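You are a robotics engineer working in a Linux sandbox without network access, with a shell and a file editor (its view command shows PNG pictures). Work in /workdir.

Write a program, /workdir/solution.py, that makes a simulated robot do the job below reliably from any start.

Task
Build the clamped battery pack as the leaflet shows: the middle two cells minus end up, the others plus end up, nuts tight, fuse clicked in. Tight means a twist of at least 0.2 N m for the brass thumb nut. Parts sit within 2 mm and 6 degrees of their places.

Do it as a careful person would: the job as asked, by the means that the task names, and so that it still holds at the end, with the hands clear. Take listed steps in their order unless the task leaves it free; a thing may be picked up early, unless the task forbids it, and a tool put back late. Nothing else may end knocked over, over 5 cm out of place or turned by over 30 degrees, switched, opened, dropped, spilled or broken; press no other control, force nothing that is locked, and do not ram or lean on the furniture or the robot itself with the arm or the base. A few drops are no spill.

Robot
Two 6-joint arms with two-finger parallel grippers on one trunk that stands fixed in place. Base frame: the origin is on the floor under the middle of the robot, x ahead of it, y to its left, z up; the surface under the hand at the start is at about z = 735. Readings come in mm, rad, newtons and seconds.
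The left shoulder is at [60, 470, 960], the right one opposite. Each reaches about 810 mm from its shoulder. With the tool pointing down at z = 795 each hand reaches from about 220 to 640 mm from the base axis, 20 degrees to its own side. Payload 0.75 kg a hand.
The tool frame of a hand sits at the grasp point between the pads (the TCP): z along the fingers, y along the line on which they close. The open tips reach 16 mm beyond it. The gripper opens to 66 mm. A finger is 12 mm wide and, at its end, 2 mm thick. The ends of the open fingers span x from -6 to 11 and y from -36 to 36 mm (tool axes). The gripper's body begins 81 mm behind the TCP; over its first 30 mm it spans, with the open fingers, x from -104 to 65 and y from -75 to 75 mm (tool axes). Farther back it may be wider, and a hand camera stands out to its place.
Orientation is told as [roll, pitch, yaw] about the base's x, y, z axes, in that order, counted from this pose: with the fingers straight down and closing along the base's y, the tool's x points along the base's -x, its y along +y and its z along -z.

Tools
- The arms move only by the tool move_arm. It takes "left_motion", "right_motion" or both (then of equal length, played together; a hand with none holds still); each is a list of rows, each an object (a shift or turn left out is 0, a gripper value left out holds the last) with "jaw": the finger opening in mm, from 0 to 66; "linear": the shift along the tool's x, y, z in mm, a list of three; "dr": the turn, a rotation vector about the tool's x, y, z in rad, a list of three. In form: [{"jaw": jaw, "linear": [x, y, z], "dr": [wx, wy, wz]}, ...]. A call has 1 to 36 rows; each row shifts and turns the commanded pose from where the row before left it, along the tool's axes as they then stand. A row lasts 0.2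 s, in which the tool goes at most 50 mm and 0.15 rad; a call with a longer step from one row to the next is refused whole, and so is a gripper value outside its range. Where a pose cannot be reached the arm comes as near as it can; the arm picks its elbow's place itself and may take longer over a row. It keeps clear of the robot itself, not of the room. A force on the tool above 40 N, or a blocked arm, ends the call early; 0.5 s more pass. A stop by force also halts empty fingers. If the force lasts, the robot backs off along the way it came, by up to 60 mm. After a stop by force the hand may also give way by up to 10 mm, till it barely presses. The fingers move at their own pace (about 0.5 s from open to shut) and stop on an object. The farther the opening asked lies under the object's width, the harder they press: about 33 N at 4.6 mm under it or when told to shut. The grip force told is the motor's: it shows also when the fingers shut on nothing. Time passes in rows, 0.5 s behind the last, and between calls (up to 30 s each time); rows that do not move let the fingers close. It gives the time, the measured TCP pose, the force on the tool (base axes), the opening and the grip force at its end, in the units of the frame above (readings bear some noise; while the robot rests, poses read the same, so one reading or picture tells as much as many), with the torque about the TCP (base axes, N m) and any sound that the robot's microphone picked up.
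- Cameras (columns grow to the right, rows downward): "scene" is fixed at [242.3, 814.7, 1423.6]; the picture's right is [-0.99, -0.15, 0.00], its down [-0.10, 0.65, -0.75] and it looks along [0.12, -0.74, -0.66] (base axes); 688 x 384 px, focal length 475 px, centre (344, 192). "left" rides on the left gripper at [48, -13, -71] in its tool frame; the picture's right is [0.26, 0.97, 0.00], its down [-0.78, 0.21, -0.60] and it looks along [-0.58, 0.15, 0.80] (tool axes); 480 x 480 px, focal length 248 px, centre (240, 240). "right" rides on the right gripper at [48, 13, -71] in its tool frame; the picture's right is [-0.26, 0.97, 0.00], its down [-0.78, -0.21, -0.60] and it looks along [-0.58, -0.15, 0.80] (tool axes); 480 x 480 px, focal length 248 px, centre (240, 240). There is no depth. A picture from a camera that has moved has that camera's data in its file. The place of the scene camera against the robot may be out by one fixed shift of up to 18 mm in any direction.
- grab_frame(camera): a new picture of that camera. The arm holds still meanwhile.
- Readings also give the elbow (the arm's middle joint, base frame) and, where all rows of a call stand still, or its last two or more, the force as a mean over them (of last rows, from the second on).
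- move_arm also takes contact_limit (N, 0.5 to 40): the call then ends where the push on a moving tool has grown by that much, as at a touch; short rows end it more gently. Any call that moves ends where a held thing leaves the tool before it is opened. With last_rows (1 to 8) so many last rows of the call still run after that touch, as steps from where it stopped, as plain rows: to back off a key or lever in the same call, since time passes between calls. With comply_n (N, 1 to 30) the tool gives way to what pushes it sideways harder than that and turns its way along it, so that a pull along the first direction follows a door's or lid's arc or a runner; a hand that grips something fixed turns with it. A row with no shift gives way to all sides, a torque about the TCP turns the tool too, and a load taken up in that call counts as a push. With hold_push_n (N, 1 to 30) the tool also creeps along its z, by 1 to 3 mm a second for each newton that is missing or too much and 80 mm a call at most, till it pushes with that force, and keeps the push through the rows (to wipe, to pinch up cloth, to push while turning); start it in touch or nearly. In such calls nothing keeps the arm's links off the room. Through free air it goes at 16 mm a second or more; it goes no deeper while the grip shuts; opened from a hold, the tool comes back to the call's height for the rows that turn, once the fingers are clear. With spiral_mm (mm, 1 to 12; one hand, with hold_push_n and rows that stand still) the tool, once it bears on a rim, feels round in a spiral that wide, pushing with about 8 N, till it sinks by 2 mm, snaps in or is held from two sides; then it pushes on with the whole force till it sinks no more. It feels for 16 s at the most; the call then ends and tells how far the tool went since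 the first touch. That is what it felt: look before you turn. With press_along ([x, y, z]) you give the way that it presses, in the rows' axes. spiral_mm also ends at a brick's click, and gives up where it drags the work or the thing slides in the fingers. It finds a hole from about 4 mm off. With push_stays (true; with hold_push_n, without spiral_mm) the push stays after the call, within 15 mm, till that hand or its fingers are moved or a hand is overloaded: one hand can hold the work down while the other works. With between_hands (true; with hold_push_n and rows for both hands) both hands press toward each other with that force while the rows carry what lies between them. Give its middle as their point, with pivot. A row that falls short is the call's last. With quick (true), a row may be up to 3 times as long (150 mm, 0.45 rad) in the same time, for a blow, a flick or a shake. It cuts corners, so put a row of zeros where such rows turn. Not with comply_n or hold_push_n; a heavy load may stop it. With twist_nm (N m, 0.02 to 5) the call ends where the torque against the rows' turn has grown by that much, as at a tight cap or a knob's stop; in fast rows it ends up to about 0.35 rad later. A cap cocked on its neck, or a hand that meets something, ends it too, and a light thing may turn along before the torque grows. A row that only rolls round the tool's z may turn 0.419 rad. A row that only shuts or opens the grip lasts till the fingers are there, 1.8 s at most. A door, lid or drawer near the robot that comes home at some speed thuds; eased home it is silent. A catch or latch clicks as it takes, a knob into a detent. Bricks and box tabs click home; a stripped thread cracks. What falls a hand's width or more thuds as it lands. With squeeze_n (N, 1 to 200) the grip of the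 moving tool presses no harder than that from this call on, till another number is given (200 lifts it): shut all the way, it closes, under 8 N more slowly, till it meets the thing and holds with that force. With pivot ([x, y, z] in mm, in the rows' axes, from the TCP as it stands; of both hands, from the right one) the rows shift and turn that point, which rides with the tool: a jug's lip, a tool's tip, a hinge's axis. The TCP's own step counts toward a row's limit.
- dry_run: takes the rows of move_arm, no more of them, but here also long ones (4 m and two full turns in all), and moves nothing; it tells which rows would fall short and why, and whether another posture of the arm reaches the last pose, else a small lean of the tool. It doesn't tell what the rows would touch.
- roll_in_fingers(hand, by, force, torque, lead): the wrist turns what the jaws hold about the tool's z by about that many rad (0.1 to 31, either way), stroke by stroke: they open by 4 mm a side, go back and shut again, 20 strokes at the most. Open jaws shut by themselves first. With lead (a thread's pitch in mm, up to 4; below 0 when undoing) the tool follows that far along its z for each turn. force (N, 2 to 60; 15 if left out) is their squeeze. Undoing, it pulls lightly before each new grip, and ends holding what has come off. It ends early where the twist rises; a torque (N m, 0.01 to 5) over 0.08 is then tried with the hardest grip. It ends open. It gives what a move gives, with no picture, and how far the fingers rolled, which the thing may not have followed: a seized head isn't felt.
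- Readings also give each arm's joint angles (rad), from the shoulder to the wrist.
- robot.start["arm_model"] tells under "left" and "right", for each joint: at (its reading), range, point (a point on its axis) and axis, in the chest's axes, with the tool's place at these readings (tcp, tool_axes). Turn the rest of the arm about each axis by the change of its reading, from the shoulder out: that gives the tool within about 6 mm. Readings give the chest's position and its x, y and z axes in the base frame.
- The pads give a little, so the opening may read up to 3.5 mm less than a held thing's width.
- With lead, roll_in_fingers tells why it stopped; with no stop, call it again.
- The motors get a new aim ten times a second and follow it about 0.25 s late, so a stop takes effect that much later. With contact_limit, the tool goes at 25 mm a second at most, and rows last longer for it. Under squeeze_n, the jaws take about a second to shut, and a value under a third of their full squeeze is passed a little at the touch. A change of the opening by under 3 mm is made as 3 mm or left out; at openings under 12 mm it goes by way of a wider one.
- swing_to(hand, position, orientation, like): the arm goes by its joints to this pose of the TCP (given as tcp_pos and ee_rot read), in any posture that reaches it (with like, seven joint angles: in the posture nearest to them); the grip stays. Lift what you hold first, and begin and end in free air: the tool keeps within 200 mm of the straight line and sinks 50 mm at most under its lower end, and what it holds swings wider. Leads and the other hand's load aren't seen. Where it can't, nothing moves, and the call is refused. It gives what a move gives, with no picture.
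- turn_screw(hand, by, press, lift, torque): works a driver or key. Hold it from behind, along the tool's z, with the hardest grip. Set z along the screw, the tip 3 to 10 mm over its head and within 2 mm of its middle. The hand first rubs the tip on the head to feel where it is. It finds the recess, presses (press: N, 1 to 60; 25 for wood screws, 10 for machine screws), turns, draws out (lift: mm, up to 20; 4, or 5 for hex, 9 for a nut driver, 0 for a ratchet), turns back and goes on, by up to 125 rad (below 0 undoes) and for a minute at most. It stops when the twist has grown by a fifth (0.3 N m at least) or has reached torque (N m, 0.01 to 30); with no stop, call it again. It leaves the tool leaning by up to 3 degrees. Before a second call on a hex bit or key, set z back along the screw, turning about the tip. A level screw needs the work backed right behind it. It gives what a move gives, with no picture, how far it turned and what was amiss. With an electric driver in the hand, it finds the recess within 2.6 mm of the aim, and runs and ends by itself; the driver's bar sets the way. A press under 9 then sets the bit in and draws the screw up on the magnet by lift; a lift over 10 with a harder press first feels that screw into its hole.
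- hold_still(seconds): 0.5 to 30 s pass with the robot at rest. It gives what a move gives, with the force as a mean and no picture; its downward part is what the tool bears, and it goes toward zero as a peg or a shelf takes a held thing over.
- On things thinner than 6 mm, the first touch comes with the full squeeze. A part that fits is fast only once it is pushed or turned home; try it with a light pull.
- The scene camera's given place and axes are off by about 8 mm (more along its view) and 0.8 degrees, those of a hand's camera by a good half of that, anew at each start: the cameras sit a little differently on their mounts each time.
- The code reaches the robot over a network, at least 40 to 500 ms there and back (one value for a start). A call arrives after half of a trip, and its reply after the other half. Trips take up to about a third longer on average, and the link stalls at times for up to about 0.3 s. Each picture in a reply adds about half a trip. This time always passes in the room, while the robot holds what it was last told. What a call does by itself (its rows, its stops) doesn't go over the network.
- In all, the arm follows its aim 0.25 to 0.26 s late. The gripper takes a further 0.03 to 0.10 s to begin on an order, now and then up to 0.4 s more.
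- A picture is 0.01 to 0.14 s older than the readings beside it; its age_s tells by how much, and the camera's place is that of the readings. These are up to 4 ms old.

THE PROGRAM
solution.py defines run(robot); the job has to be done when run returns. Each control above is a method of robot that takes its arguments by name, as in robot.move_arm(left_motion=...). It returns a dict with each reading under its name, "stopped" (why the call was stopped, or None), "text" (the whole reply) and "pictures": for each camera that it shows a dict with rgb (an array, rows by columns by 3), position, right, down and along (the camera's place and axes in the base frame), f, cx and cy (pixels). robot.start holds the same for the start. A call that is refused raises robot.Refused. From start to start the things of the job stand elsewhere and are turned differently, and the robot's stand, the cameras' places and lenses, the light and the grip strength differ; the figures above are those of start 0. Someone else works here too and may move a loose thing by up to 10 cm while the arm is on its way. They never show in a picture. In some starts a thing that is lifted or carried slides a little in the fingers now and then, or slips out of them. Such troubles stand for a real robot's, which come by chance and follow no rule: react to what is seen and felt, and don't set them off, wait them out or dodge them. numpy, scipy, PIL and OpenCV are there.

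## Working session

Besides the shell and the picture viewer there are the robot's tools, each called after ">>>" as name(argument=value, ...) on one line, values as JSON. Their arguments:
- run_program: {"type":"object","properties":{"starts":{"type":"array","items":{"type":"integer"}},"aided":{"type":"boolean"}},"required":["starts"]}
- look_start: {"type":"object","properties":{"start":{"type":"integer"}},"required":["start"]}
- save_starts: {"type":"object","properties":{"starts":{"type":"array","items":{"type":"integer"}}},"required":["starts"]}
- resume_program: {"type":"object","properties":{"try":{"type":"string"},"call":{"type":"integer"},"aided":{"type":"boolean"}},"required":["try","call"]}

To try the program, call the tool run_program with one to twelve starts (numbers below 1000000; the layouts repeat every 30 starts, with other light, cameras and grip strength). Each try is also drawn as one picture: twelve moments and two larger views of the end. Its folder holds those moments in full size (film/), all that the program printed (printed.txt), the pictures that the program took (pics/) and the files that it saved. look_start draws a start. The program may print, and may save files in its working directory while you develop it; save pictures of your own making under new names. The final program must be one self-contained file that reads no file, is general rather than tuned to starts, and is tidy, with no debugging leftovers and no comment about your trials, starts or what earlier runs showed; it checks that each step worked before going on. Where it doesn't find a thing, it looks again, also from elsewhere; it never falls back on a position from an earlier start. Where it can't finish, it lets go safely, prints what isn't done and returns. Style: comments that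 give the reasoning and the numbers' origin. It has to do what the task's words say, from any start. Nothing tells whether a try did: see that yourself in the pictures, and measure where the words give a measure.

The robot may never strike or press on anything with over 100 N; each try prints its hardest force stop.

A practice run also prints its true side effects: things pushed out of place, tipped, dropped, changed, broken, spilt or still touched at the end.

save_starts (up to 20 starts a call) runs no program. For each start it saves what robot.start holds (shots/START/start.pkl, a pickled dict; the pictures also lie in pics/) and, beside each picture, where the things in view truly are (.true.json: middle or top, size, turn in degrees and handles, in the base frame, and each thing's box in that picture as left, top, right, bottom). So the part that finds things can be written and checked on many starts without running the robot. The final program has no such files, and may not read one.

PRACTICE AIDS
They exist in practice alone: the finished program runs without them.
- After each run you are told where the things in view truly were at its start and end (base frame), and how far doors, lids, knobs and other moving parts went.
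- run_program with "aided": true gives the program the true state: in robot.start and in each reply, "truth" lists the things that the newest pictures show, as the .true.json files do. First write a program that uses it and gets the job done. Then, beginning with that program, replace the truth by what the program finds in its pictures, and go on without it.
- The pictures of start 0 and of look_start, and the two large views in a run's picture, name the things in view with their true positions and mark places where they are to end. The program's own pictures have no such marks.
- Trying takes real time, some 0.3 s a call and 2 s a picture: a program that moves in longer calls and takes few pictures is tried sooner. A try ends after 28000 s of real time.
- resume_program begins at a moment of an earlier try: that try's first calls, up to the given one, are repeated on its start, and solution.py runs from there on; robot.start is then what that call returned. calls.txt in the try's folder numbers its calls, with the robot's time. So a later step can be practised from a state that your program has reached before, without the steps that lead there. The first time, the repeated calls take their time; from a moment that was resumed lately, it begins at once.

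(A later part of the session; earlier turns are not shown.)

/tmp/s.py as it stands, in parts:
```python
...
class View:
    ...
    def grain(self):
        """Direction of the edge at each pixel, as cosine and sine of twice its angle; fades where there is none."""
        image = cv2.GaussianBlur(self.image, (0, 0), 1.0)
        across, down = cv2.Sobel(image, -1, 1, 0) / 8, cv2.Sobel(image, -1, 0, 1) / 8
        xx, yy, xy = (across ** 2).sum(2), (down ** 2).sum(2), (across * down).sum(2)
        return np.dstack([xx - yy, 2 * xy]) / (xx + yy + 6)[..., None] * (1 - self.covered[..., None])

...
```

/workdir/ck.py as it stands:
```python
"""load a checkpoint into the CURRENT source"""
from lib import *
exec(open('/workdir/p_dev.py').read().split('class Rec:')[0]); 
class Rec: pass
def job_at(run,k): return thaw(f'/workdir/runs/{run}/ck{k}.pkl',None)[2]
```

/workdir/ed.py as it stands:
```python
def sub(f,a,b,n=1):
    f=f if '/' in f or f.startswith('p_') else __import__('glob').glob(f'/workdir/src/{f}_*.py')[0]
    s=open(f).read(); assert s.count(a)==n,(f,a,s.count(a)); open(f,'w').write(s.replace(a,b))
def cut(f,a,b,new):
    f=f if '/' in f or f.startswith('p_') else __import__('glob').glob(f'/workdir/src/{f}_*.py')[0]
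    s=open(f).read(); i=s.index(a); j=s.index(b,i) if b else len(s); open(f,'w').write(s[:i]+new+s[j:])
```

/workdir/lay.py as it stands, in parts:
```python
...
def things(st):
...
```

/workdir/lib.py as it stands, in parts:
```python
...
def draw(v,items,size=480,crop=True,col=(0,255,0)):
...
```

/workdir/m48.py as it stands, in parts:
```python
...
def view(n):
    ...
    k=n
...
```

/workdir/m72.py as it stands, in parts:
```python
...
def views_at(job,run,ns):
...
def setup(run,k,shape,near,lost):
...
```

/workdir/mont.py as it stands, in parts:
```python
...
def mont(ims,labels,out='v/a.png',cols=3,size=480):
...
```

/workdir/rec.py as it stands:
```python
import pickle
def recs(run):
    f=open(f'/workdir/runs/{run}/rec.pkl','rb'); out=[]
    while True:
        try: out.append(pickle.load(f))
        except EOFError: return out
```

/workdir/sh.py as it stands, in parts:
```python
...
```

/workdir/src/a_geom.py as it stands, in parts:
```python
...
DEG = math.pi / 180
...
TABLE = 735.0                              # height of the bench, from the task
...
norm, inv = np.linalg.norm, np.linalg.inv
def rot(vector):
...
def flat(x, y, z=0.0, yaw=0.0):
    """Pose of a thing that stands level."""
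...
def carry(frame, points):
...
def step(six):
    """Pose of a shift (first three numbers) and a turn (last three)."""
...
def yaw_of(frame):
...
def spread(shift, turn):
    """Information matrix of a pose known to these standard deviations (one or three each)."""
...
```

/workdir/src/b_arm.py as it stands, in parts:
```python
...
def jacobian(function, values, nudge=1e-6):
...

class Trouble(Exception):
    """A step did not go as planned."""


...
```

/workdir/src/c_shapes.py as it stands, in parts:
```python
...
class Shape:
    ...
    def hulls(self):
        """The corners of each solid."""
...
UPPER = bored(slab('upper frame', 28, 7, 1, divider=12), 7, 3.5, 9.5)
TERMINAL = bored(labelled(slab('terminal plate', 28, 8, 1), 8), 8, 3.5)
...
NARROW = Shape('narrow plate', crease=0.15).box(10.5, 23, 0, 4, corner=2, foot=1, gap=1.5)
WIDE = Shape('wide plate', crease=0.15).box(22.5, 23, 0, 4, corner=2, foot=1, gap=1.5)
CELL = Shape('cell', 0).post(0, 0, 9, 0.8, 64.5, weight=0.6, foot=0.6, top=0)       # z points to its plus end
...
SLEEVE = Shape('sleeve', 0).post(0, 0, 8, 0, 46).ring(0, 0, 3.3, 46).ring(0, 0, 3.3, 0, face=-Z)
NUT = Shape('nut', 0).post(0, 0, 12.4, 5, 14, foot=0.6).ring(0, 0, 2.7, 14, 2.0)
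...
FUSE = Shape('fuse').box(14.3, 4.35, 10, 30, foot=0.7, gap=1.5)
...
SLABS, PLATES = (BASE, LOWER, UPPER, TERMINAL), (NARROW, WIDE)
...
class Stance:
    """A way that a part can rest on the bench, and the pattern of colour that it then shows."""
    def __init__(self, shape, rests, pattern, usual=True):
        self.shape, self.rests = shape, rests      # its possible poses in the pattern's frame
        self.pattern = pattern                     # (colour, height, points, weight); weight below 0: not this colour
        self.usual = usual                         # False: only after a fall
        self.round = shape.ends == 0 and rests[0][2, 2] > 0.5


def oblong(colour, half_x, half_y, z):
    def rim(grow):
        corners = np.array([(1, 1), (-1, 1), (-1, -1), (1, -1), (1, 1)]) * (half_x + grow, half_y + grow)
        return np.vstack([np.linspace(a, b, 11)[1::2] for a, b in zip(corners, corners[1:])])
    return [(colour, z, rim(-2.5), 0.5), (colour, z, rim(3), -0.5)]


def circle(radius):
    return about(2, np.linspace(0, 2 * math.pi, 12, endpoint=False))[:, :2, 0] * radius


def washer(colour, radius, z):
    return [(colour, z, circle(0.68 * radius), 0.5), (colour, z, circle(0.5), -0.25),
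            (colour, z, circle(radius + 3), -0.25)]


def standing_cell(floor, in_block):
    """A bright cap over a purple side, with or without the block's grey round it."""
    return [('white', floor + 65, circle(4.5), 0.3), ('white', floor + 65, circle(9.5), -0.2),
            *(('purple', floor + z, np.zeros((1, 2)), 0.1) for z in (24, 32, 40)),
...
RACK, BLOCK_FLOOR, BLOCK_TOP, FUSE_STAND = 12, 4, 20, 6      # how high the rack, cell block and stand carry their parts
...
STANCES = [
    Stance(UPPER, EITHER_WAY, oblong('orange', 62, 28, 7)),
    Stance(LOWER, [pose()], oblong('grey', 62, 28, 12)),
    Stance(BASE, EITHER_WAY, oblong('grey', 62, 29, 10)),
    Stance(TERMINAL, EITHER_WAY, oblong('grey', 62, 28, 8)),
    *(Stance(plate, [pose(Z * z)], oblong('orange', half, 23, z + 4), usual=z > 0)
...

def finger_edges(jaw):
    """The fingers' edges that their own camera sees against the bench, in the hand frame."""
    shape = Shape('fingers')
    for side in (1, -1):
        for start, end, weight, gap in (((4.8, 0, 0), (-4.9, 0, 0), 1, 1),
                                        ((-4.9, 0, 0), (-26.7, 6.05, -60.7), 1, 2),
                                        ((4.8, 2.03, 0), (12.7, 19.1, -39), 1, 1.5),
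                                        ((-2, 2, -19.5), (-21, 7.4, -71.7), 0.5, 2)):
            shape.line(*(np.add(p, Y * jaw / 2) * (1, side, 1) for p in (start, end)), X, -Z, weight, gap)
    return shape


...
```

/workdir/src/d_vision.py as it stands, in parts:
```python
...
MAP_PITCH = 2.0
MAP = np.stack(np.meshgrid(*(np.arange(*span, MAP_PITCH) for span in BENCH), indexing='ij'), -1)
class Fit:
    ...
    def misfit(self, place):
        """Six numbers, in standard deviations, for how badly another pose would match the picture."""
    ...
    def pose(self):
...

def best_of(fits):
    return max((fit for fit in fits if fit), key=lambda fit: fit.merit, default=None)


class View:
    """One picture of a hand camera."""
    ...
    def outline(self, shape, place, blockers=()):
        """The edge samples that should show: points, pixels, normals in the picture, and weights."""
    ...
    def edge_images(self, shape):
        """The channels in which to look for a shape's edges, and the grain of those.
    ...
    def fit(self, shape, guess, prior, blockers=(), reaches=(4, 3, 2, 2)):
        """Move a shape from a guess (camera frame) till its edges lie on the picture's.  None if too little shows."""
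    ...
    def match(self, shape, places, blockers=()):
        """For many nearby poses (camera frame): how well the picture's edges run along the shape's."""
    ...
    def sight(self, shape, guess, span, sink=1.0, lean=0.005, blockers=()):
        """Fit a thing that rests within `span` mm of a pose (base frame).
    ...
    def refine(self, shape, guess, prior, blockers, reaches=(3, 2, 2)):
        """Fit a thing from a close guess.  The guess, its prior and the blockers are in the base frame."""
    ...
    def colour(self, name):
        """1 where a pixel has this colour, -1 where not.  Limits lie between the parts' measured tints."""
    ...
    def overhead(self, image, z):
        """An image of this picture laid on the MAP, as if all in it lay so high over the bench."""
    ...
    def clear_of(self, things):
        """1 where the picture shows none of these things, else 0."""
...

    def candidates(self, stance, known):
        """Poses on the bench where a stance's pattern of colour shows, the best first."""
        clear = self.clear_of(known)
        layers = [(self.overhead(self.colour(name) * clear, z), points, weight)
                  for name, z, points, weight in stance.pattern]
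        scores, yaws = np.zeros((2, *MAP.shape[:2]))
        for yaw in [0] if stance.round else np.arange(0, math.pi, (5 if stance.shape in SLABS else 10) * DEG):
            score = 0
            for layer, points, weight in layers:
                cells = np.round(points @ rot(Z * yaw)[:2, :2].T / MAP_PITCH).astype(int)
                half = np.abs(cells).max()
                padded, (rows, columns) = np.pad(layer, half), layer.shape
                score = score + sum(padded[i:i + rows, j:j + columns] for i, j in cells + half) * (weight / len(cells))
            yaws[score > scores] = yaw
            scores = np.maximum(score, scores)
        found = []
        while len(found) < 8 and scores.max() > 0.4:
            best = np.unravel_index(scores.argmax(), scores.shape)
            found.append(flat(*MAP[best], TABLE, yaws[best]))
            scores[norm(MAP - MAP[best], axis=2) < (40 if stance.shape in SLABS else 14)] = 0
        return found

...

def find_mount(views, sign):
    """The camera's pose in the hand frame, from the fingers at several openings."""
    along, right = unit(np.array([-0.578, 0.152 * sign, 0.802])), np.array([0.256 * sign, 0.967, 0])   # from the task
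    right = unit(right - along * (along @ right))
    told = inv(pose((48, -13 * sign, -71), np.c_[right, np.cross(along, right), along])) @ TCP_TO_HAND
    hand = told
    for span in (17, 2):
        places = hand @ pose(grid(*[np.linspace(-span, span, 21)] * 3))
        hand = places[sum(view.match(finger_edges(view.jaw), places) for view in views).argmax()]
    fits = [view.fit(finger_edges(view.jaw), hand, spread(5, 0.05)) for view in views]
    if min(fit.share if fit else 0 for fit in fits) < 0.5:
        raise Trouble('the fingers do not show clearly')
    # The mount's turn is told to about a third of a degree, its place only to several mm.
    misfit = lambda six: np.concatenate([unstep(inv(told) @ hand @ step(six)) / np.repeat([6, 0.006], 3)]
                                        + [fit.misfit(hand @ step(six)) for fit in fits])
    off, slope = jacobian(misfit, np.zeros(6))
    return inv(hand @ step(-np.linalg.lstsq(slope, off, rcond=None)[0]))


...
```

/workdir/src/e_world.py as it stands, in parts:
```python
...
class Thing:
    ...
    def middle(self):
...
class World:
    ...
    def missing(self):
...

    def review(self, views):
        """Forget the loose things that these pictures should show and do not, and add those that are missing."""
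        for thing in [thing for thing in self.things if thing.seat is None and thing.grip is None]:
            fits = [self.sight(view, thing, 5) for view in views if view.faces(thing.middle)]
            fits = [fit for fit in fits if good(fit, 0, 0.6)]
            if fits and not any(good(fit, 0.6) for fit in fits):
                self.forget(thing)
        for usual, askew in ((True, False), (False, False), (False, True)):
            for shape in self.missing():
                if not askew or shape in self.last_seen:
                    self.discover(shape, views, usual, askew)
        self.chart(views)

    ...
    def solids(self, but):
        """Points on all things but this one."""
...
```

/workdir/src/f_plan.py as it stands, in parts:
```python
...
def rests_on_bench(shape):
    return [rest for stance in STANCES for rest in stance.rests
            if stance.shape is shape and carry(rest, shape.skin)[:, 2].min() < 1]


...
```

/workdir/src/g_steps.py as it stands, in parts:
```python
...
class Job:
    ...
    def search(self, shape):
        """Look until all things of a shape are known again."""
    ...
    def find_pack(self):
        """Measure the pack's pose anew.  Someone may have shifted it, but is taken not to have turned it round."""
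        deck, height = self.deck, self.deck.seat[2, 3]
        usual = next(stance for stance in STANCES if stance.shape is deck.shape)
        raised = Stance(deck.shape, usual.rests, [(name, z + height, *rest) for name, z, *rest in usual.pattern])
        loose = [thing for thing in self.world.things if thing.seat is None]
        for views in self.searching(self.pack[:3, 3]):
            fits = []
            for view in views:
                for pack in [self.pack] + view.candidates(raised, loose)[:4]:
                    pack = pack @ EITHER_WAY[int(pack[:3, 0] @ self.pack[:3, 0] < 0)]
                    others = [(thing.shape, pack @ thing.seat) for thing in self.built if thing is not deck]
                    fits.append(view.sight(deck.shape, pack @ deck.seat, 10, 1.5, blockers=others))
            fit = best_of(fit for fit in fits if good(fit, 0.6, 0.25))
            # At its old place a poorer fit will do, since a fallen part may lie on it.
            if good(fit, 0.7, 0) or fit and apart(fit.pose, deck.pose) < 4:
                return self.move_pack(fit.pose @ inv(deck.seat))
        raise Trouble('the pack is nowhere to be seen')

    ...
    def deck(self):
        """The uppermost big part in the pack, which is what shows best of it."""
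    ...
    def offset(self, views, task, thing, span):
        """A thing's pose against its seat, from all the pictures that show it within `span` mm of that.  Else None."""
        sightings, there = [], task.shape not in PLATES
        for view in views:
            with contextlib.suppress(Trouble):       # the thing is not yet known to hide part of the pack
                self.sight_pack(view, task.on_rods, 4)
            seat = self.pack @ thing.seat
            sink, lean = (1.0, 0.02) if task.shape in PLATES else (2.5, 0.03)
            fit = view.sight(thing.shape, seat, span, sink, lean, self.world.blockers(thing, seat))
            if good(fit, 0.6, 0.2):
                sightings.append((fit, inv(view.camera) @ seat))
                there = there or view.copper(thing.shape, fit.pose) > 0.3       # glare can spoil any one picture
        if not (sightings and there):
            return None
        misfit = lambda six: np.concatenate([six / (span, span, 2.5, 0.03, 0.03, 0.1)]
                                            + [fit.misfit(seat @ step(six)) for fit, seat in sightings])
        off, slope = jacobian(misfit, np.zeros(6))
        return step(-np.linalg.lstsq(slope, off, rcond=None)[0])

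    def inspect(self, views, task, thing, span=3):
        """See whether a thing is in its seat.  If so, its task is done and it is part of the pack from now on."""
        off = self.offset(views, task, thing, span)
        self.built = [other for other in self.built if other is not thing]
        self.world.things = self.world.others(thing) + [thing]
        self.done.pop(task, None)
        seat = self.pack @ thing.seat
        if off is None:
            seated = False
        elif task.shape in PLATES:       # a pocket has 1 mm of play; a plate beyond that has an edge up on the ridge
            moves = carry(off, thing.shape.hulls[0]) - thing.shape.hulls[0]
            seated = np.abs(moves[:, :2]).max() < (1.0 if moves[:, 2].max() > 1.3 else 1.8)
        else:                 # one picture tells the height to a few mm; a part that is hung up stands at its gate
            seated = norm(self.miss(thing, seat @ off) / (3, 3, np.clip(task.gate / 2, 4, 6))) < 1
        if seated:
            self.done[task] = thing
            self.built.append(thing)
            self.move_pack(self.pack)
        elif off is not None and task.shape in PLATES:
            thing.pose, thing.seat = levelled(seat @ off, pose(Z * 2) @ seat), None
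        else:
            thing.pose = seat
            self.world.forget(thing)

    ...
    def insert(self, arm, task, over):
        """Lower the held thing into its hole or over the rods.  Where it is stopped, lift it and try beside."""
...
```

View /workdir/v/a.png

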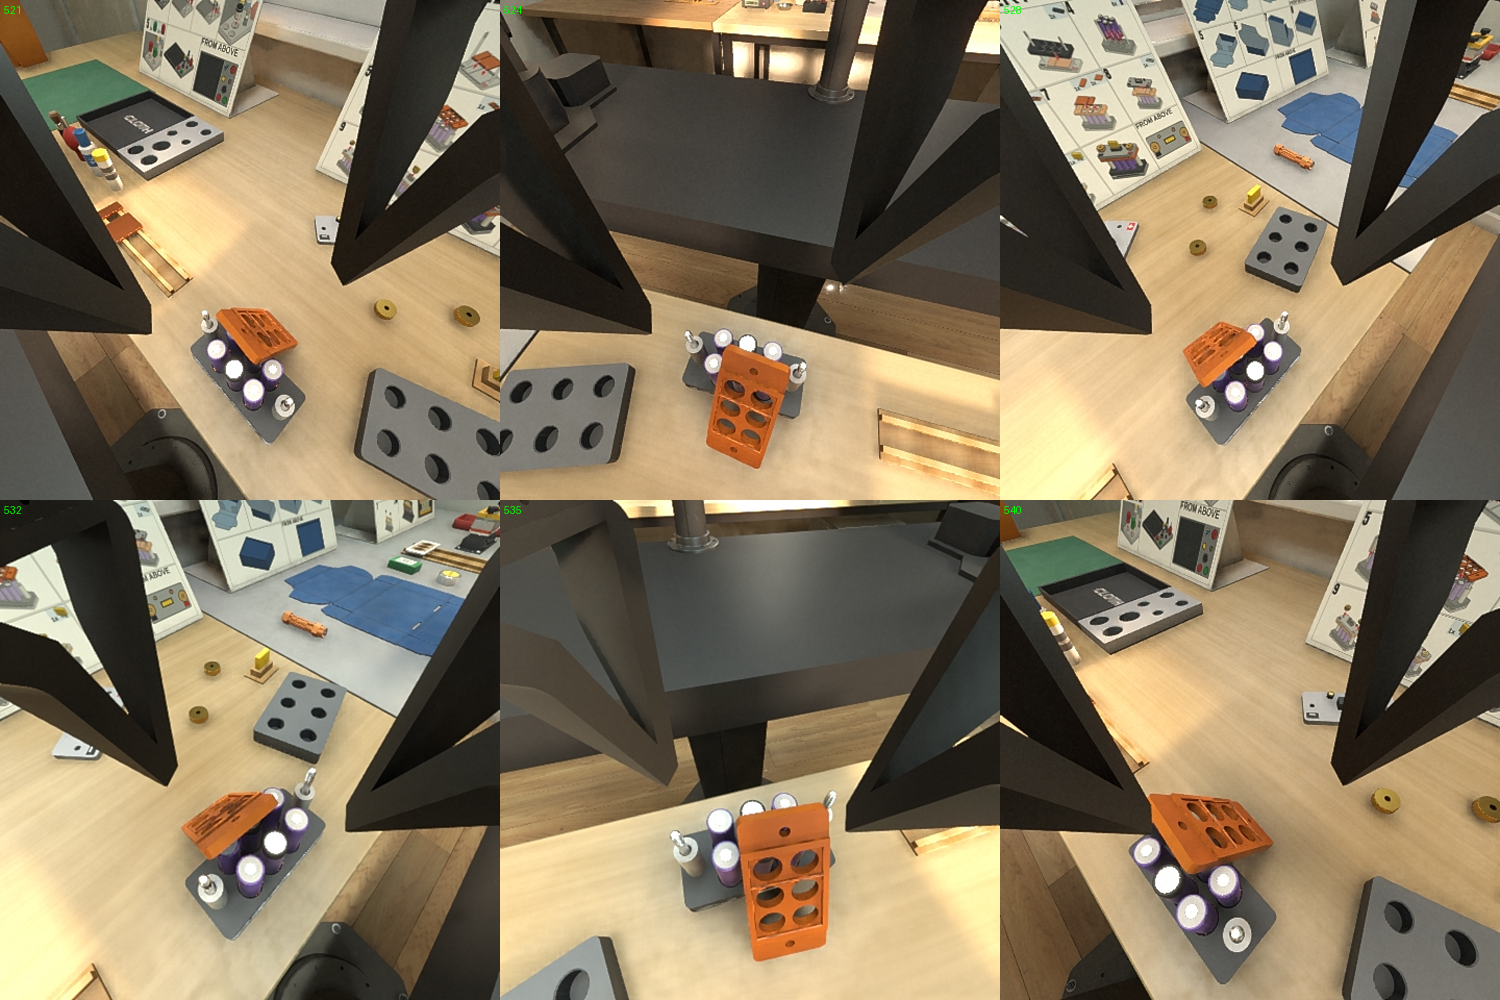

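```bash
cd /workdir; export OMP_NUM_THREADS=1 OPENBLAS_NUM_THREADS=1
cat > e18.py <<'E'
from ed import *
sub('c',"""        self.round = shape.ends == 0 and rests[0][2, 2] > 0.5

""","""        self.round = shape.ends == 0 and rests[0][2, 2] > 0.5

    def moved(self, move):
        \"\"\"The same stance, raised or tilted.  Its pattern is cut into level slices of 4 mm.\"\"\"
        pattern = []
        for name, z, points, weight in self.pattern:
            points = carry(move, np.insert(points, 2, z, axis=1))
            for level in np.unique(points[:, 2] // 4):
                some = points[points[:, 2] // 4 == level]
                pattern.append((name, some[:, 2].mean(), some[:, :2], weight * len(some) / len(points)))
        return Stance(self.shape, [move @ rest for rest in self.rests], pattern, False)

    def mishaps(self, heights):
        \"\"\"What a fall can make of it: lying on things of these heights, or leaning on them with one edge on the bench.\"\"\"
        moves = [pose(Z * height) for height in heights]
        for axis in (X, -X, Y, -Y) if self.shape in SLABS + PLATES else () if self.round else (Y, -Y):
            for tilt in np.arange(12, 70, 12) * DEG:       # a fit makes up for half a step
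                move = pose(axes=rot(axis * tilt))
                moves.append(pose(-Z * carry(move @ self.rests[0], self.shape.skin)[:, 2].min()) @ move)
        return [self.moved(move) for move in moves]

""")
sub('c',"""def finger_edges(jaw):""","""def on_bench(shape):
    \"\"\"A shape's stances on the bare bench.\"\"\"
    return [stance for stance in STANCES if stance.shape is shape and carry(stance.rests[0], shape.skin)[:, 2].min() < 1]


def finger_edges(jaw):""")
sub('f',"""    return [rest for stance in STANCES for rest in stance.rests
            if stance.shape is shape and carry(rest, shape.skin)[:, 2].min() < 1]""","""    return [rest for stance in on_bench(shape) for rest in stance.rests]""")
sub('g',"""        deck, height = self.deck, self.deck.seat[2, 3]
        usual = next(stance for stance in STANCES if stance.shape is deck.shape)
        raised = Stance(deck.shape, usual.rests, [(name, z + height, *rest) for name, z, *rest in usual.pattern])
""","""        deck = self.deck
        raised = on_bench(deck.shape)[0].moved(pose(Z * deck.seat[2, 3]))
""")
sub('b','''class Trouble(Exception):''','''def best_step(misfit):
    """The small shift and turn that bring a function of their six numbers nearest to zero."""
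    off, slope = jacobian(misfit, np.zeros(6))
    return step(-np.linalg.lstsq(slope, off, rcond=None)[0])


class Trouble(Exception):''')
sub('d',"""    off, slope = jacobian(misfit, np.zeros(6))
    return inv(hand @ step(-np.linalg.lstsq(slope, off, rcond=None)[0]))""","""    return inv(hand @ best_step(misfit))""")
sub('d',"""def best_of(fits):""","""def agreed(guess, spreads, sightings):
    \"\"\"The step from a guess that suits several pictures best.  A sighting is a fit and the guess in its camera's frame.\"\"\"
    return best_step(lambda six: np.concatenate([six / spreads] + [fit.misfit(at @ step(six)) for fit, at in sightings]))


def best_of(fits):""")
sub('d',"def agreed(guess, spreads, sightings):","def agreed(spreads, sightings):")
cut('g',"""        if not (sightings and there):""","""
    def inspect""","""        return agreed((span, span, 2.5, 0.03, 0.03, 0.1), sightings) if sightings and there else None
""")
E
python3 e18.py
cat > m73.py <<'E'
from m72 import *
def trials(w,shape,V,verbose=True):
    lost=w.last_seen[shape]; near=norm(MAP-lost[:2],axis=2)<130
    hosts=[t for t in w.things if norm(t.middle[:2]-lost[:2])<170]
    heights={round((carry(t.pose,t.shape.hulls[0])[:,2].max()-TABLE)/4)*4 for t in hosts}|{BLOCK_TOP}
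    print(heights); out=[]; t0=time.time()
    for base in on_bench(shape):
        for st in base.mishaps(heights):
            layers=[(sum(v.overhead(v.colour(n),z) for v in V)/len(V),p,wt) for n,z,p,wt in st.pattern]
            scores,yaws=np.zeros((2,*MAP.shape[:2]))
            for yaw in [0] if st.round else np.arange(0, math.pi, (5 if st.shape in SLABS else 10) * DEG):
                score = 0
                for layer, points, weight in layers:
                    cells = np.round(points @ rot(Z * yaw)[:2, :2].T / MAP_PITCH).astype(int)
                    half = np.abs(cells).max()
                    padded, (rows, columns) = np.pad(layer, half), layer.shape
                    score = score + sum(padded[i:i + rows, j:j + columns] for i, j in cells + half) * (weight / len(cells))
                yaws[score > scores] = yaw
                scores = np.maximum(score, scores)
            scores*=near
            for _ in range(8):
                if scores.max()<.3: break
                best = np.unravel_index(scores.argmax(), scores.shape)
                out.append((scores.max(),flat(*MAP[best], TABLE, yaws[best]),st))
                scores[norm(MAP - MAP[best], axis=2) < (40 if st.shape in SLABS else 14)] = 0
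    print(time.time()-t0,len(out)); return sorted(out,key=lambda t:-t[0])
def show(w,shape,V,T,n=25):
    for s,at,st in T[:n]:
        for rest in st.rests:
            th=Thing(shape,at@rest,True); fits=[w.sight(v,th,5) for v in V]
            print('%.2f'%s,th.middle.round(),round(yaw_of(at)/DEG),th.pose[2,:3].round(2),' '.join('%.2f/%.2f'%(f.share,f.shown) if f else '-' for f in fits))
if __name__=='__main__':
    run='041_start129'; job=setup(run,0,NARROW,(304,290),(312,217,810)); w=job.world
    V=views_at(job,run,[100,104,107,111]); T=trials(w,NARROW,V); show(w,NARROW,V,[t for t in T if abs(t[1][1,3]-254)<25 and t[1][0,3]<340],12)
    run='038_start33'; job=setup(run,11,UPPER,(547,205),(301,-29,810)); w=job.world
    V=views_at(job,run,[524,528,532,535]); T=trials(w,UPPER,V); show(w,UPPER,V,T,8)
E
python3 m73.py
```

```text
{16, 12, 20}
3.508833169937134 184
0.59 [294. 240. 749.] 0 [0. 0. 1.] - - 0.43/0.37 -
0.58 [289. 240. 744.] 0 [-0.74  0.    0.67] - - - 0.61/0.44
0.58 [291. 240. 743.] 0 [-0.59  0.    0.81] - - - -
0.57 [326. 243. 746.] 160 [ 0.   -0.41  0.91] 0.43/0.51 0.50/0.51 0.30/0.40 0.41/0.46
0.56 [296. 238. 753.] 0 [0. 0. 1.] - 1.00/0.15 0.13/0.16 -
0.56 [326. 244. 742.] 170 [ 0.   -0.21  0.98] 0.60/0.56 0.55/0.50 0.43/0.53 0.58/0.40
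0.56 [324. 242. 749.] 160 [0. 0. 1.] 0.49/0.65 0.58/0.59 0.42/0.72 0.49/0.44
0.55 [324. 240. 753.] 170 [0. 0. 1.] 0.37/0.66 0.43/0.41 0.26/0.44 0.55/0.43
0.55 [291. 240. 741.] 0 [-0.41  0.    0.91] - - - 0.99/0.35
0.54 [331. 240. 744.] 170 [-0.74  0.    0.67] 0.43/0.56 0.41/0.39 0.30/0.41 0.44/0.45
0.54 [288. 240. 745.] 0 [-0.87  0.    0.5 ] - - - -
0.53 [327. 240. 741.] 160 [-0.41  0.    0.91] 0.47/0.46 0.43/0.56 0.29/0.41 0.56/0.43
{20, 8, 24, 72, 12, 76}
6.096213340759277 21
0.68 [342. -20. 791.] 175 [0.87 0.   0.5 ] 0.95/1.00 0.76/0.92 0.59/1.15 0.94/1.00
0.68 [342. -20. 791.] 175 [-0.87 -0.    0.5 ] 0.92/1.00 0.72/0.91 0.76/0.88 0.93/1.00
0.51 [339. -20. 784.] 0 [-0.74  0.    0.67] 0.59/1.00 0.41/0.98 0.53/0.95 0.52/1.00
0.51 [339. -20. 784.] 0 [0.74 0.   0.67] 0.61/1.00 0.55/0.97 0.56/0.97 0.51/1.00
0.50 [331. -20. 784.] 175 [0.74 0.   0.67] 0.61/1.00 0.60/0.99 0.54/0.96 0.52/0.97
0.50 [331. -20. 784.] 175 [-0.74 -0.    0.67] 0.60/1.00 0.59/0.98 0.52/0.96 0.50/0.95
0.50 [334. -20. 791.] 0 [-0.87  0.    0.5 ] 0.92/1.00 0.71/0.93 0.69/0.88 0.93/1.00
0.50 [334. -20. 791.] 0 [0.87 0.   0.5 ] 0.95/1.00 0.80/0.92 0.72/0.89 0.94/1.00
0.41 [323. -18. 775.] 175 [0.59 0.   0.81] 0.46/0.85 0.55/0.80 0.52/0.73 0.35/0.75
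0.41 [323. -18. 775.] 175 [-0.59 -0.    0.81] 0.49/0.91 0.55/0.87 0.54/0.84 0.41/0.80
0.40 [316. -16. 764.] 175 [0.41 0.   0.91] 0.48/0.76 0.50/0.63 0.43/0.58 0.45/0.74
0.40 [316. -16. 764.] 175 [-0.41 -0.    0.91] 0.47/0.80 0.49/0.64 0.41/0.54 0.47/0.78
0.37 [313. -14. 752.] 170 [0.21 0.   0.98] 0.46/0.74 0.41/0.57 0.46/0.39 0.44/0.67
0.37 [313. -14. 752.] 170 [-0.21 -0.    0.98] 0.44/0.79 0.40/0.55 0.44/0.39 0.42/0.73
0.35 [344. -54. 750.] 85 [0.   0.41 0.91] 0.25/1.00 0.35/0.82 0.40/0.69 0.24/0.97
0.35 [344. -54. 750.] 85 [ 0.   -0.41  0.91] 0.26/1.00 0.43/0.64 0.43/0.70 0.21/0.89
```

```bash
cd /workdir; export OMP_NUM_THREADS=1 OPENBLAS_NUM_THREADS=1
cat > m74.py <<'E'
from m72 import *
def pattern_maps(stance,layer_of):
    layers=[(layer_of(n,z),p,wt) for n,z,p,wt in stance.pattern]
    for yaw in [0] if stance.round else np.arange(0, math.pi, (5 if stance.shape in SLABS else 10) * DEG):
        score = 0
        for layer, points, weight in layers:
            cells = np.round(points @ rot(Z * yaw)[:2, :2].T / MAP_PITCH).astype(int)
            half = np.abs(cells).max()
            padded, (rows, columns) = np.pad(layer, half), layer.shape
            score = score + sum(padded[i:i + rows, j:j + columns] for i, j in cells + half) * (weight / len(cells))
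        yield yaw,score
def trials(w,shape,V,rad=2):
    lost=w.last_seen[shape]; near=norm(MAP-lost[:2],axis=2)<130
    hosts=[t for t in w.things if norm(t.middle[:2]-lost[:2])<170]
    heights={round((carry(t.pose,t.shape.hulls[0])[:,2].max()-TABLE)/4)*4 for t in hosts}|{BLOCK_TOP}
    out=[]; t0=time.time(); rest_views=[]
    for v in V:
        u=View(v.picture,v.arm); u.joints=v.joints; u.covered=v.covered; im,grain=u.edge_images(shape); m=np.ones(grain.shape[:2],'u1')
        for t in hosts:
            for p in v.outline(t.shape,inv(v.camera)@t.pose)[1]: cv2.circle(m,tuple(p.round().astype(int).tolist()),rad,0,-1)
        grain*=m[...,None]; rest_views.append(u)
    for base in on_bench(shape):
        for st in base.mishaps(heights):
            for yaw,score in pattern_maps(st,lambda n,z:sum(v.overhead(v.colour(n),z) for v in V)/len(V)):
                ok=near&(score>.3)
                if ok.any():
                    places=pose(np.insert(MAP[ok],2,TABLE,axis=1),rot(Z*yaw))
                    e=sum(u.match(shape,inv(u.camera)@places@st.rests[0]) for u in rest_views)/len(V)
                    k=(e+score[ok]/3).argmax(); out.append(((e+score[ok]/3)[k],places[k],st,e[k],score[ok][k]))
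    print(time.time()-t0,len(out)); return sorted(out,key=lambda t:-t[0])
def show(w,shape,V,T,n=25):
    for s,at,st,e,c in T[:n]:
        for rest in st.rests[:1]:
            th=Thing(shape,at@rest,True); fits=[w.sight(v,th,5) for v in V]
            print('%.2f %.2f %.2f'%(s,e,c),th.middle.round(),round(yaw_of(at)/DEG),th.pose[2,:3].round(2),' '.join('%.2f/%.2f'%(f.share,f.shown) if f else '-' for f in fits))
if __name__=='__main__':
    run='041_start129'; job=setup(run,0,NARROW,(304,290),(312,217,810)); w=job.world
    print([(t.shape.name,t.middle.round(),round(yaw_of(t.pose)/DEG)) for t in w.things if t.shape in PLATES])
    V=views_at(job,run,[100,104,107,111])
    for rad in (2,3): T=trials(w,NARROW,V,rad); show(w,NARROW,V,T,10)
    th=Thing(NARROW,flat(313,254,751,93*DEG),True); print([(lambda f:f and (round(f.share,2),round(f.shown,2),f.pose[:3,3].round()))(w.sight(v,th,5)) for v in V])
    mont([draw(v,[(NARROW,inv(v.camera)@th.pose)]+[(t.shape,inv(v.camera)@t.pose) for t in w.things if t.shape is WIDE and t.middle[1]>220]) for v in V],[0,1,2,3],'v/a.png',4,380)
    run='038_start33'; job=setup(run,11,UPPER,(547,205),(301,-29,810)); w=job.world
    V=views_at(job,run,[524,528,532,535]); T=trials(w,UPPER,V); show(w,UPPER,V,T,5)
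E
python3 m74.py
```

```text
[('wide plate', array([310., 173., 749.]), 92), ('wide plate', array([307., 240., 749.]), 92), ('narrow plate', array([312., 119., 749.]), 92)]
3.8123133182525635 405
0.52 0.35 0.49 [316. 250. 757.] 90 [0. 0. 1.] 0.66/1.00 0.50/1.00 0.96/0.25 0.83/0.71
0.49 0.34 0.45 [319. 252. 746.] 90 [ 0.   -0.41  0.91] 1.00/0.27 0.91/0.28 0.94/0.28 0.91/0.26
0.49 0.33 0.48 [318. 250. 753.] 90 [0. 0. 1.] 0.65/1.00 0.50/1.00 0.97/0.25 0.98/0.25
0.47 0.31 0.49 [318. 252. 749.] 90 [0. 0. 1.] 1.00/0.29 0.90/0.26 0.97/0.26 0.99/0.39
0.43 0.31 0.37 [318. 250. 749.] 100 [0. 0. 1.] 1.00/0.29 0.90/0.26 0.97/0.26 0.98/0.29
0.43 0.31 0.38 [318. 250. 753.] 100 [0. 0. 1.] 0.64/1.00 0.55/1.00 0.97/0.26 0.97/0.24
0.43 0.28 0.45 [319. 254. 746.] 80 [ 0.   -0.41  0.91] 0.68/0.50 0.91/0.28 0.94/0.27 0.91/0.26
0.42 0.27 0.44 [318. 254. 753.] 80 [0. 0. 1.] 0.64/1.00 0.54/1.00 0.97/0.26 0.97/0.30
0.42 0.30 0.35 [319. 250. 746.] 100 [ 0.   -0.41  0.91] 1.00/0.28 0.91/0.28 0.95/0.27 0.91/0.26
0.42 0.25 0.51 [318. 254. 749.] 80 [0. 0. 1.] 0.65/1.00 0.56/1.00 0.97/0.26 0.98/0.24
4.127901315689087 405
0.46 0.29 0.49 [318. 250. 757.] 90 [0. 0. 1.] 0.64/1.00 0.50/1.00 0.96/0.25 0.81/1.00
0.45 0.28 0.51 [318. 252. 753.] 90 [0. 0. 1.] 0.70/1.00 0.53/1.00 0.97/0.25 0.97/0.24
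0.44 0.27 0.49 [318. 252. 749.] 90 [0. 0. 1.] 1.00/0.29 0.90/0.26 0.97/0.26 0.99/0.39
0.44 0.29 0.45 [319. 252. 746.] 90 [ 0.   -0.41  0.91] 1.00/0.27 0.91/0.28 0.94/0.28 0.91/0.26
0.40 0.27 0.38 [318. 250. 753.] 100 [0. 0. 1.] 0.64/1.00 0.55/1.00 0.97/0.26 0.97/0.24
0.39 0.24 0.45 [319. 254. 746.] 80 [ 0.   -0.41  0.91] 0.68/0.50 0.91/0.28 0.94/0.27 0.91/0.26
0.39 0.27 0.37 [318. 250. 749.] 100 [0. 0. 1.] 1.00/0.29 0.90/0.26 0.97/0.26 0.98/0.29
0.39 0.26 0.39 [316. 248. 757.] 100 [0. 0. 1.] 0.63/1.00 0.50/1.00 0.96/0.25 0.81/1.00
0.39 0.27 0.35 [319. 250. 746.] 100 [ 0.   -0.41  0.91] 1.00/0.28 0.91/0.28 0.95/0.27 0.91/0.26
0.38 0.21 0.51 [318. 254. 749.] 80 [0. 0. 1.] 0.65/1.00 0.56/1.00 0.97/0.26 0.98/0.24
[(np.float64(0.65), np.float64(1.0), array([317., 252., 752.])), (np.float64(0.56), np.float64(1.0), array([318., 251., 759.])), (np.float64(0.96), np.float64(0.25), array([318., 253., 744.])), (np.float64(0.97), np.float64(0.27), array([316., 254., 745.]))]
6.392337322235107 54
0.65 0.47 0.54 [340. -20. 791.] 175 [0.87 0.   0.5 ] 0.95/1.00 0.76/0.92 0.74/0.89 0.94/1.00
0.57 0.40 0.50 [340. -21. 791.] 170 [0.87 0.   0.5 ] 0.95/1.00 0.76/0.92 0.62/0.88 0.94/1.00
0.57 0.41 0.48 [340. -20. 791.] 0 [-0.87  0.    0.5 ] 0.92/1.00 0.71/0.91 0.70/0.88 0.93/1.00
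0.46 0.30 0.47 [337. -20. 784.] 175 [0.74 0.   0.67] 0.62/1.00 0.53/0.97 0.55/0.95 0.94/1.00
0.46 0.31 0.43 [337. -20. 784.] 0 [-0.74  0.    0.67] 0.60/1.00 0.47/0.98 0.56/0.95 0.52/1.00
```

View /workdir/v/a.png

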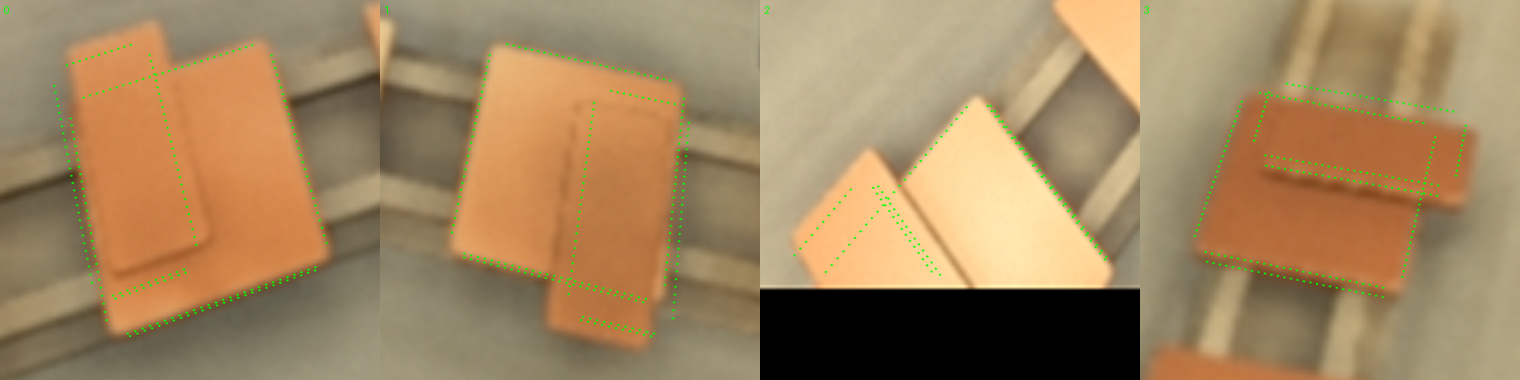

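```bash
cd /workdir; grep -H " pick " runs/03[3-9]*/log.txt runs/04*/log.txt | python3 -c "
import sys,re,collections
C=collections.defaultdict(list)
for l in sys.stdin:
    m=re.search(r'runs/(\S+)/log.txt: *(\d+) .* pick ([a-z ]+) \[[^,]*,[^,]*,([^\]]*)\]',l); C[m[3],round(float(m[4]))].append(m[1].replace('_start','/')+':'+m[2])
for k in sorted(C): print(k,len(C[k]),C[k][:3] if len(C[k])<4 else '')
"
```

```text
('base', 786) 61 
('cell', 744) 1 ['033/17:326']
('cell', 767) 2 ['037/37:296', '038/67:275']
('cell', 768) 5 
('cell', 771) 130 
('cell', 772) 260 
('cell', 773) 1 ['037/49:495']
('fuse', 739) 1 ['039/103:904']
('fuse', 740) 44 
('fuse', 744) 1 ['041/152:858']
('fuse', 756) 25 
('lower frame', 741) 78 
('narrow plate', 737) 3 ['037/44:459', '039/90:571', '041/150:522']
('narrow plate', 748) 1 ['037/49:246']
('narrow plate', 749) 129 
('narrow plate', 750) 4 
('narrow plate', 758) 1 ['037/43:484']
('narrow plate', 816) 2 ['037/29:580', '037/49:932']
('narrow plate', 817) 2 ['038/73:490', '040/125:460']
('narrow plate', 818) 4 
('narrow plate', 819) 9 
('narrow plate', 820) 1 ['039/96:562']
('nut', 742) 199 
('pack', 787) 1 ['041/157:761']
('pack', 788) 5 
('pack', 789) 1 ['037/28:738']
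('sleeve', 743) 1 ['033/17:409']
('sleeve', 758) 133 
('terminal plate', 744) 63 
('terminal plate', 745) 1 ['037/26:539']
('upper frame', 740) 73 
('wide plate', 737) 1 ['034/21:560']
('wide plate', 744) 1 ['039/90:460']
('wide plate', 747) 1 ['037/29:183']
('wide plate', 749) 143 
('wide plate', 750) 1 ['037/49:269']
('wide plate', 752) 2 ['038/67:179', '038/67:182']
('wide plate', 753) 1 ['038/67:172']
('wide plate', 816) 1 ['038/67:579']
('wide plate', 818) 8 
('wide plate', 819) 15 
```

```bash
cd /workdir; export OMP_NUM_THREADS=1 OPENBLAS_NUM_THREADS=1
cat > e19.py <<'E'
from ed import *
cut('d',"""        clear = self.clear_of(known)
""","""            yaws[score > scores] = yaw""","""        scores, yaws = np.zeros((2, *MAP.shape[:2]))
        for yaw, score in pattern_scores(stance, [self], known):
""")
sub('d','''    def candidates(self, stance, known):''','''    def without(self, things, shape):
        """This picture, for matching a shape to only those edges that these things do not explain."""
        view, (image, grain) = copy.copy(self), self.edge_images(shape)
        left = np.ones(self.covered.shape, 'u1')
        for thing in things:
            for pixel in self.outline(thing.shape, inv(self.camera) @ thing.pose)[1].round().astype(int):
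                cv2.circle(left, pixel.tolist(), 2, 0, -1)
        view.images = {shape in PLATES: (image, grain * left[..., None])}
        return view

    def candidates(self, stance, known):''')
sub('d','''def find_mount(views, sign):''','''def pattern_scores(stance, views, known=()):
    """Yaw by yaw, how well the pictures show a stance's pattern at each cell of the MAP, beside the known things."""
    clear = {view: view.clear_of(known) for view in views}
    layers = [(sum(view.overhead(view.colour(name) * clear[view], z) for view in views), points, weight / len(views))
              for name, z, points, weight in stance.pattern]
    for yaw in [0] if stance.round else np.arange(0, math.pi, (5 if stance.shape in SLABS else 10) * DEG):
        score = 0
        for layer, points, weight in layers:
            cells = np.round(points @ rot(Z * yaw)[:2, :2].T / MAP_PITCH).astype(int)
            half = np.abs(cells).max()
            padded, (rows, columns) = np.pad(layer, half), layer.shape
            score = score + sum(padded[i:i + rows, j:j + columns] for i, j in cells + half) * (weight / len(cells))
        yield yaw, score


def locate(shape, at, views):
    """Fit a thing to several pictures at once, which fixes its height and tilt.  Gives its pose and the share found."""
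    for reach in (4, 4, 3, 3, 2, 2):
        fits = {view: fit for view in views if (fit := view.refine(shape, at, spread(0.3, 0.005), [], [reach]))}
        at = at @ agreed((3, 3, 3, 0.1, 0.1, 0.1), [(fit, inv(view.camera) @ at) for view, fit in fits.items()])
    return at, np.mean([fit.share for fit in fits.values()]) if len(fits) > 1 else 0


def find_mount(views, sign):''')
sub('e','''    def review(self, views):''','''    def rummage(self, shape, views):
        """Look for a thing that has fallen onto others, or leans on them.  It may have their colour, so edges count most."""
        lost, trials = self.last_seen[shape][:2], []
        hosts = [thing for thing in self.things if norm(thing.middle[:2] - lost) < 190]
        tops = {4 * round((carry(host.pose, host.shape.hulls[0])[:, 2].max() - TABLE) / 4) for host in hosts}
        rest, near = [view.without(hosts, shape) for view in views], norm(MAP - lost, axis=2) < 150
        for stance in [mishap for usual in on_bench(shape) for mishap in usual.mishaps(tops | {RACK, BLOCK_TOP})]:
            for yaw, score in pattern_scores(stance, views):
                if (likely := near & (score > 0.3)).any():
                    places = pose(np.insert(MAP[likely], 2, TABLE, axis=1), rot(Z * yaw)) @ stance.rests[0]
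                    scores = score[likely] / 3 + np.mean([view.match(shape, inv(view.camera) @ places) for view in rest], 0)
                    trials.append((scores.max(), places[scores.argmax()], stance))
        score, at, stance = max(trials, key=lambda trial: trial[0], default=(0, None, None))
        if score > 0.4:
            at, share = max((locate(shape, at @ inv(stance.rests[0]) @ way, views) for way in stance.rests), key=lambda pair: pair[1])
            print('RUM',round(score,2),round(share,2),carry(at,shape.middle).round(1),at[2,:3].round(2),round(yaw_of(at)/DEG))
            if share > 0.55:
                self.things.append(Thing(shape, at, askew=True))
        else: print('RUM',round(score,2))

    def review(self, views):''')
E
python3 e19.py
cat > m75.py <<'E'
from m72 import *
def go(run,k,shape,near,lost,ns,others=()):
    job=setup(run,k,shape,near,lost); w=job.world; V=views_at(job,run,ns); t0=time.time(); print(run,shape.name,end=' '); w.rummage(shape,V)
    if shape not in w.missing():
        th=w.things[-1]; mont([draw(v,[(shape,inv(v.camera)@th.pose)]) for v in V],ns,f'v/{run}.png',4,380)
    for s in others:
        w.last_seen[s]=np.array(lost,float); n=len(w.things); print('  phantom',s.name,end=' '); w.rummage(s,V); del w.things[n:]
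    print('t',time.time()-t0)
go('041_start129',0,NARROW,(304,290),(312,217,810),[100,104,107,111],[NARROW,WIDE,TERMINAL,CELL,SLEEVE,NUT,FUSE])
go('038_start33',11,UPPER,(547,205),(301,-29,810),[524,528,532,535],[NARROW,WIDE,TERMINAL,CELL,SLEEVE,NUT,FUSE])
E
python3 m75.py
```

```text
041_start129 narrow plate RUM 0.52 0.68 [316.5 251.7 752.7] [-0.17 -0.05  0.98] 89
  phantom narrow plate RUM 0.43 0.96 [312.1 118.3 750.4] [ 0.18 -0.    0.98] 92
  phantom wide plate RUM 0.56 1.0 [309.9 172.2 749.7] [0.02 0.   1.  ] 92
  phantom terminal plate RUM 0.35
  phantom cell RUM 0
  phantom sleeve RUM 0.59 0.68 [297.5  64.8 753.5] [ 0.01  1.   -0.06] 88
  phantom nut RUM 0.27
  phantom fuse RUM 0.16
t 29.30164074897766
038_start33 upper frame RUM 0.65 0.87 [338.9 -20.  789.7] [0.84 0.   0.54] 175
  phantom narrow plate RUM 0.38
  phantom wide plate RUM 0.31
  phantom terminal plate RUM 0.19
  phantom cell RUM 0.14
  phantom sleeve RUM 0.53 0.51 [ 349.7 -156.1  756.2] [ 0.04  1.   -0.09] 107
  phantom nut RUM 0.32
  phantom fuse RUM 0.19
t 31.977370977401733
```

```bash
cd /workdir; export OMP_NUM_THREADS=1 OPENBLAS_NUM_THREADS=1
cat > e20.py <<'E'
from ed import *
cut('d','def locate(','def find_mount','''def locate(shape, guess, views):
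    """Fit a thing to several pictures at once, which fixes its height and tilt.  Gives the share found, and its pose."""
    at = guess
    for reach in (4, 4, 3, 3, 2, 2):
        fits = {view: fit for view in views if (fit := view.refine(shape, at, spread(0.3, 0.005), [], [reach]))}
        at = guess @ agreed((3, 3, 3, 0.03, 0.03, 0.1), [(fit, inv(view.camera) @ guess) for view, fit in fits.items()])
    return np.mean([fit.share for fit in fits.values()]) if len(fits) > 1 else 0, at


''')
cut('e','''                    trials.append((scores.max(), places[scores.argmax()], stance))''','''    def review(self, views):''','''                    trials.append((scores.max(), places[scores.argmax()]))
        taken = self.solids(None)
        for score, at in sorted(trials, key=lambda trial: -trial[0])[:60]:
            if score > 0.4:       # things that were there scored over 0.5
                share, at = locate(shape, at, views)
                thing = Thing(shape, at, askew=True)
                sunk = (taken[norm(taken[:, :2] - thing.middle[:2], axis=1) < 4, 2] > thing.middle[2]).any()
                print('RUM',round(score,2),round(share,2),sunk,carry(at,shape.middle).round(1),at[2,:3].round(2),round(yaw_of(at)/DEG))
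                if share > (0.6 if shape in PLATES else 0.75) and not sunk:       # copper on copper shows faint edges
                    return self.things.append(thing)

''')
E
python3 e20.py; python3 m75.py
```

```text
041_start129 narrow plate RUM 0.52 0.68 False [316.5 251.7 752.9] [-0.05 -0.    1.  ] 90
  phantom narrow plate RUM 0.43 0.97 True [312.1 118.2 749.9] [0.06 0.   1.  ] 92
RUM 0.41 0.51 True [323.2 172.1 747. ] [ 0.56 -0.01  0.83] 3
  phantom wide plate RUM 0.56 1.0 True [309.9 172.2 749.6] [0.02 0.   1.  ] 92
RUM 0.48 0.86 True [309.7 171.9 749.6] [-0.    0.07  1.  ] 2
RUM 0.45 0.83 True [309.8 171.9 749.8] [-0.    0.05  1.  ] 2
RUM 0.44 1.0 True [309.9 172.2 749.7] [ 0.02 -0.    1.  ] 92
RUM 0.42 0.91 True [309.9 172.1 750.4] [0.13 0.   0.99] 92
RUM 0.41 0.77 True [309.7 171.8 749.7] [-0.01  0.19  0.98] 2
RUM 0.41 0.9 True [309.8 172.2 749.6] [-0.16  0.01  0.99] 92
  phantom terminal plate   phantom cell   phantom sleeve RUM 0.59 0.65 False [297.3  65.1 753.9] [ 0.    1.   -0.03] 89
RUM 0.55 0.65 False [297.4  65.5 754.5] [ 0.    1.   -0.02] 89
  phantom nut   phantom fuse t 23.162619590759277
038_start33 upper frame RUM 0.65 0.87 False [338.9 -20.  789.7] [0.84 0.   0.54] 175
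  phantom narrow plate   phantom wide plate   phantom terminal plate   phantom cell   phantom sleeve RUM 0.53 0.48 False [ 349.7 -157.1  753.7] [ 0.    0.93 -0.36] 100
RUM 0.5 0.51 False [ 349.9 -157.1  753.8] [-0.01  0.99 -0.15] 106
RUM 0.49 0.5 False [ 349.7 -157.3  753.3] [ 0.01  0.98 -0.2 ] 104
RUM 0.49 0.52 False [ 350.2 -154.6  759.5] [0.   1.   0.02] 110
RUM 0.48 0.4 False [ 350.5 -156.1  755.5] [0.   1.   0.02] 109
RUM 0.45 0.41 False [ 349.2 -157.1  754.3] [ 0.03  0.91 -0.41] 95
RUM 0.45 0.42 False [ 339.5 -174.6  753.5] [ 0.01  1.   -0.02] -164
RUM 0.44 0.49 False [ 351.7 -153.2  761.4] [0. 1. 0.] 109
RUM 0.44 0.36 False [ 339.5 -176.6  751.1] [-0.01  0.91  0.41] -168
RUM 0.44 0.54 False [ 348.4 -154.9  759.8] [ 0.    1.   -0.03] 106
RUM 0.44 0.51 False [ 350.3 -154.   760.8] [0.   1.   0.01] 109
RUM 0.42 0.45 False [ 350.  -156.2  755.7] [-0.    1.   -0.04] 107
RUM 0.41 0.5 False [ 348.3 -154.1  761.5] [ 0.    1.   -0.05] 105
RUM 0.41 0.44 False [ 346.5 -158.   753.9] [ 0.02  0.81 -0.58] 91
RUM 0.4 0.5 False [ 340.  -175.2  754.3] [-0.    1.   -0.07] -160
  phantom nut   phantom fuse t 27.43346858024597
```

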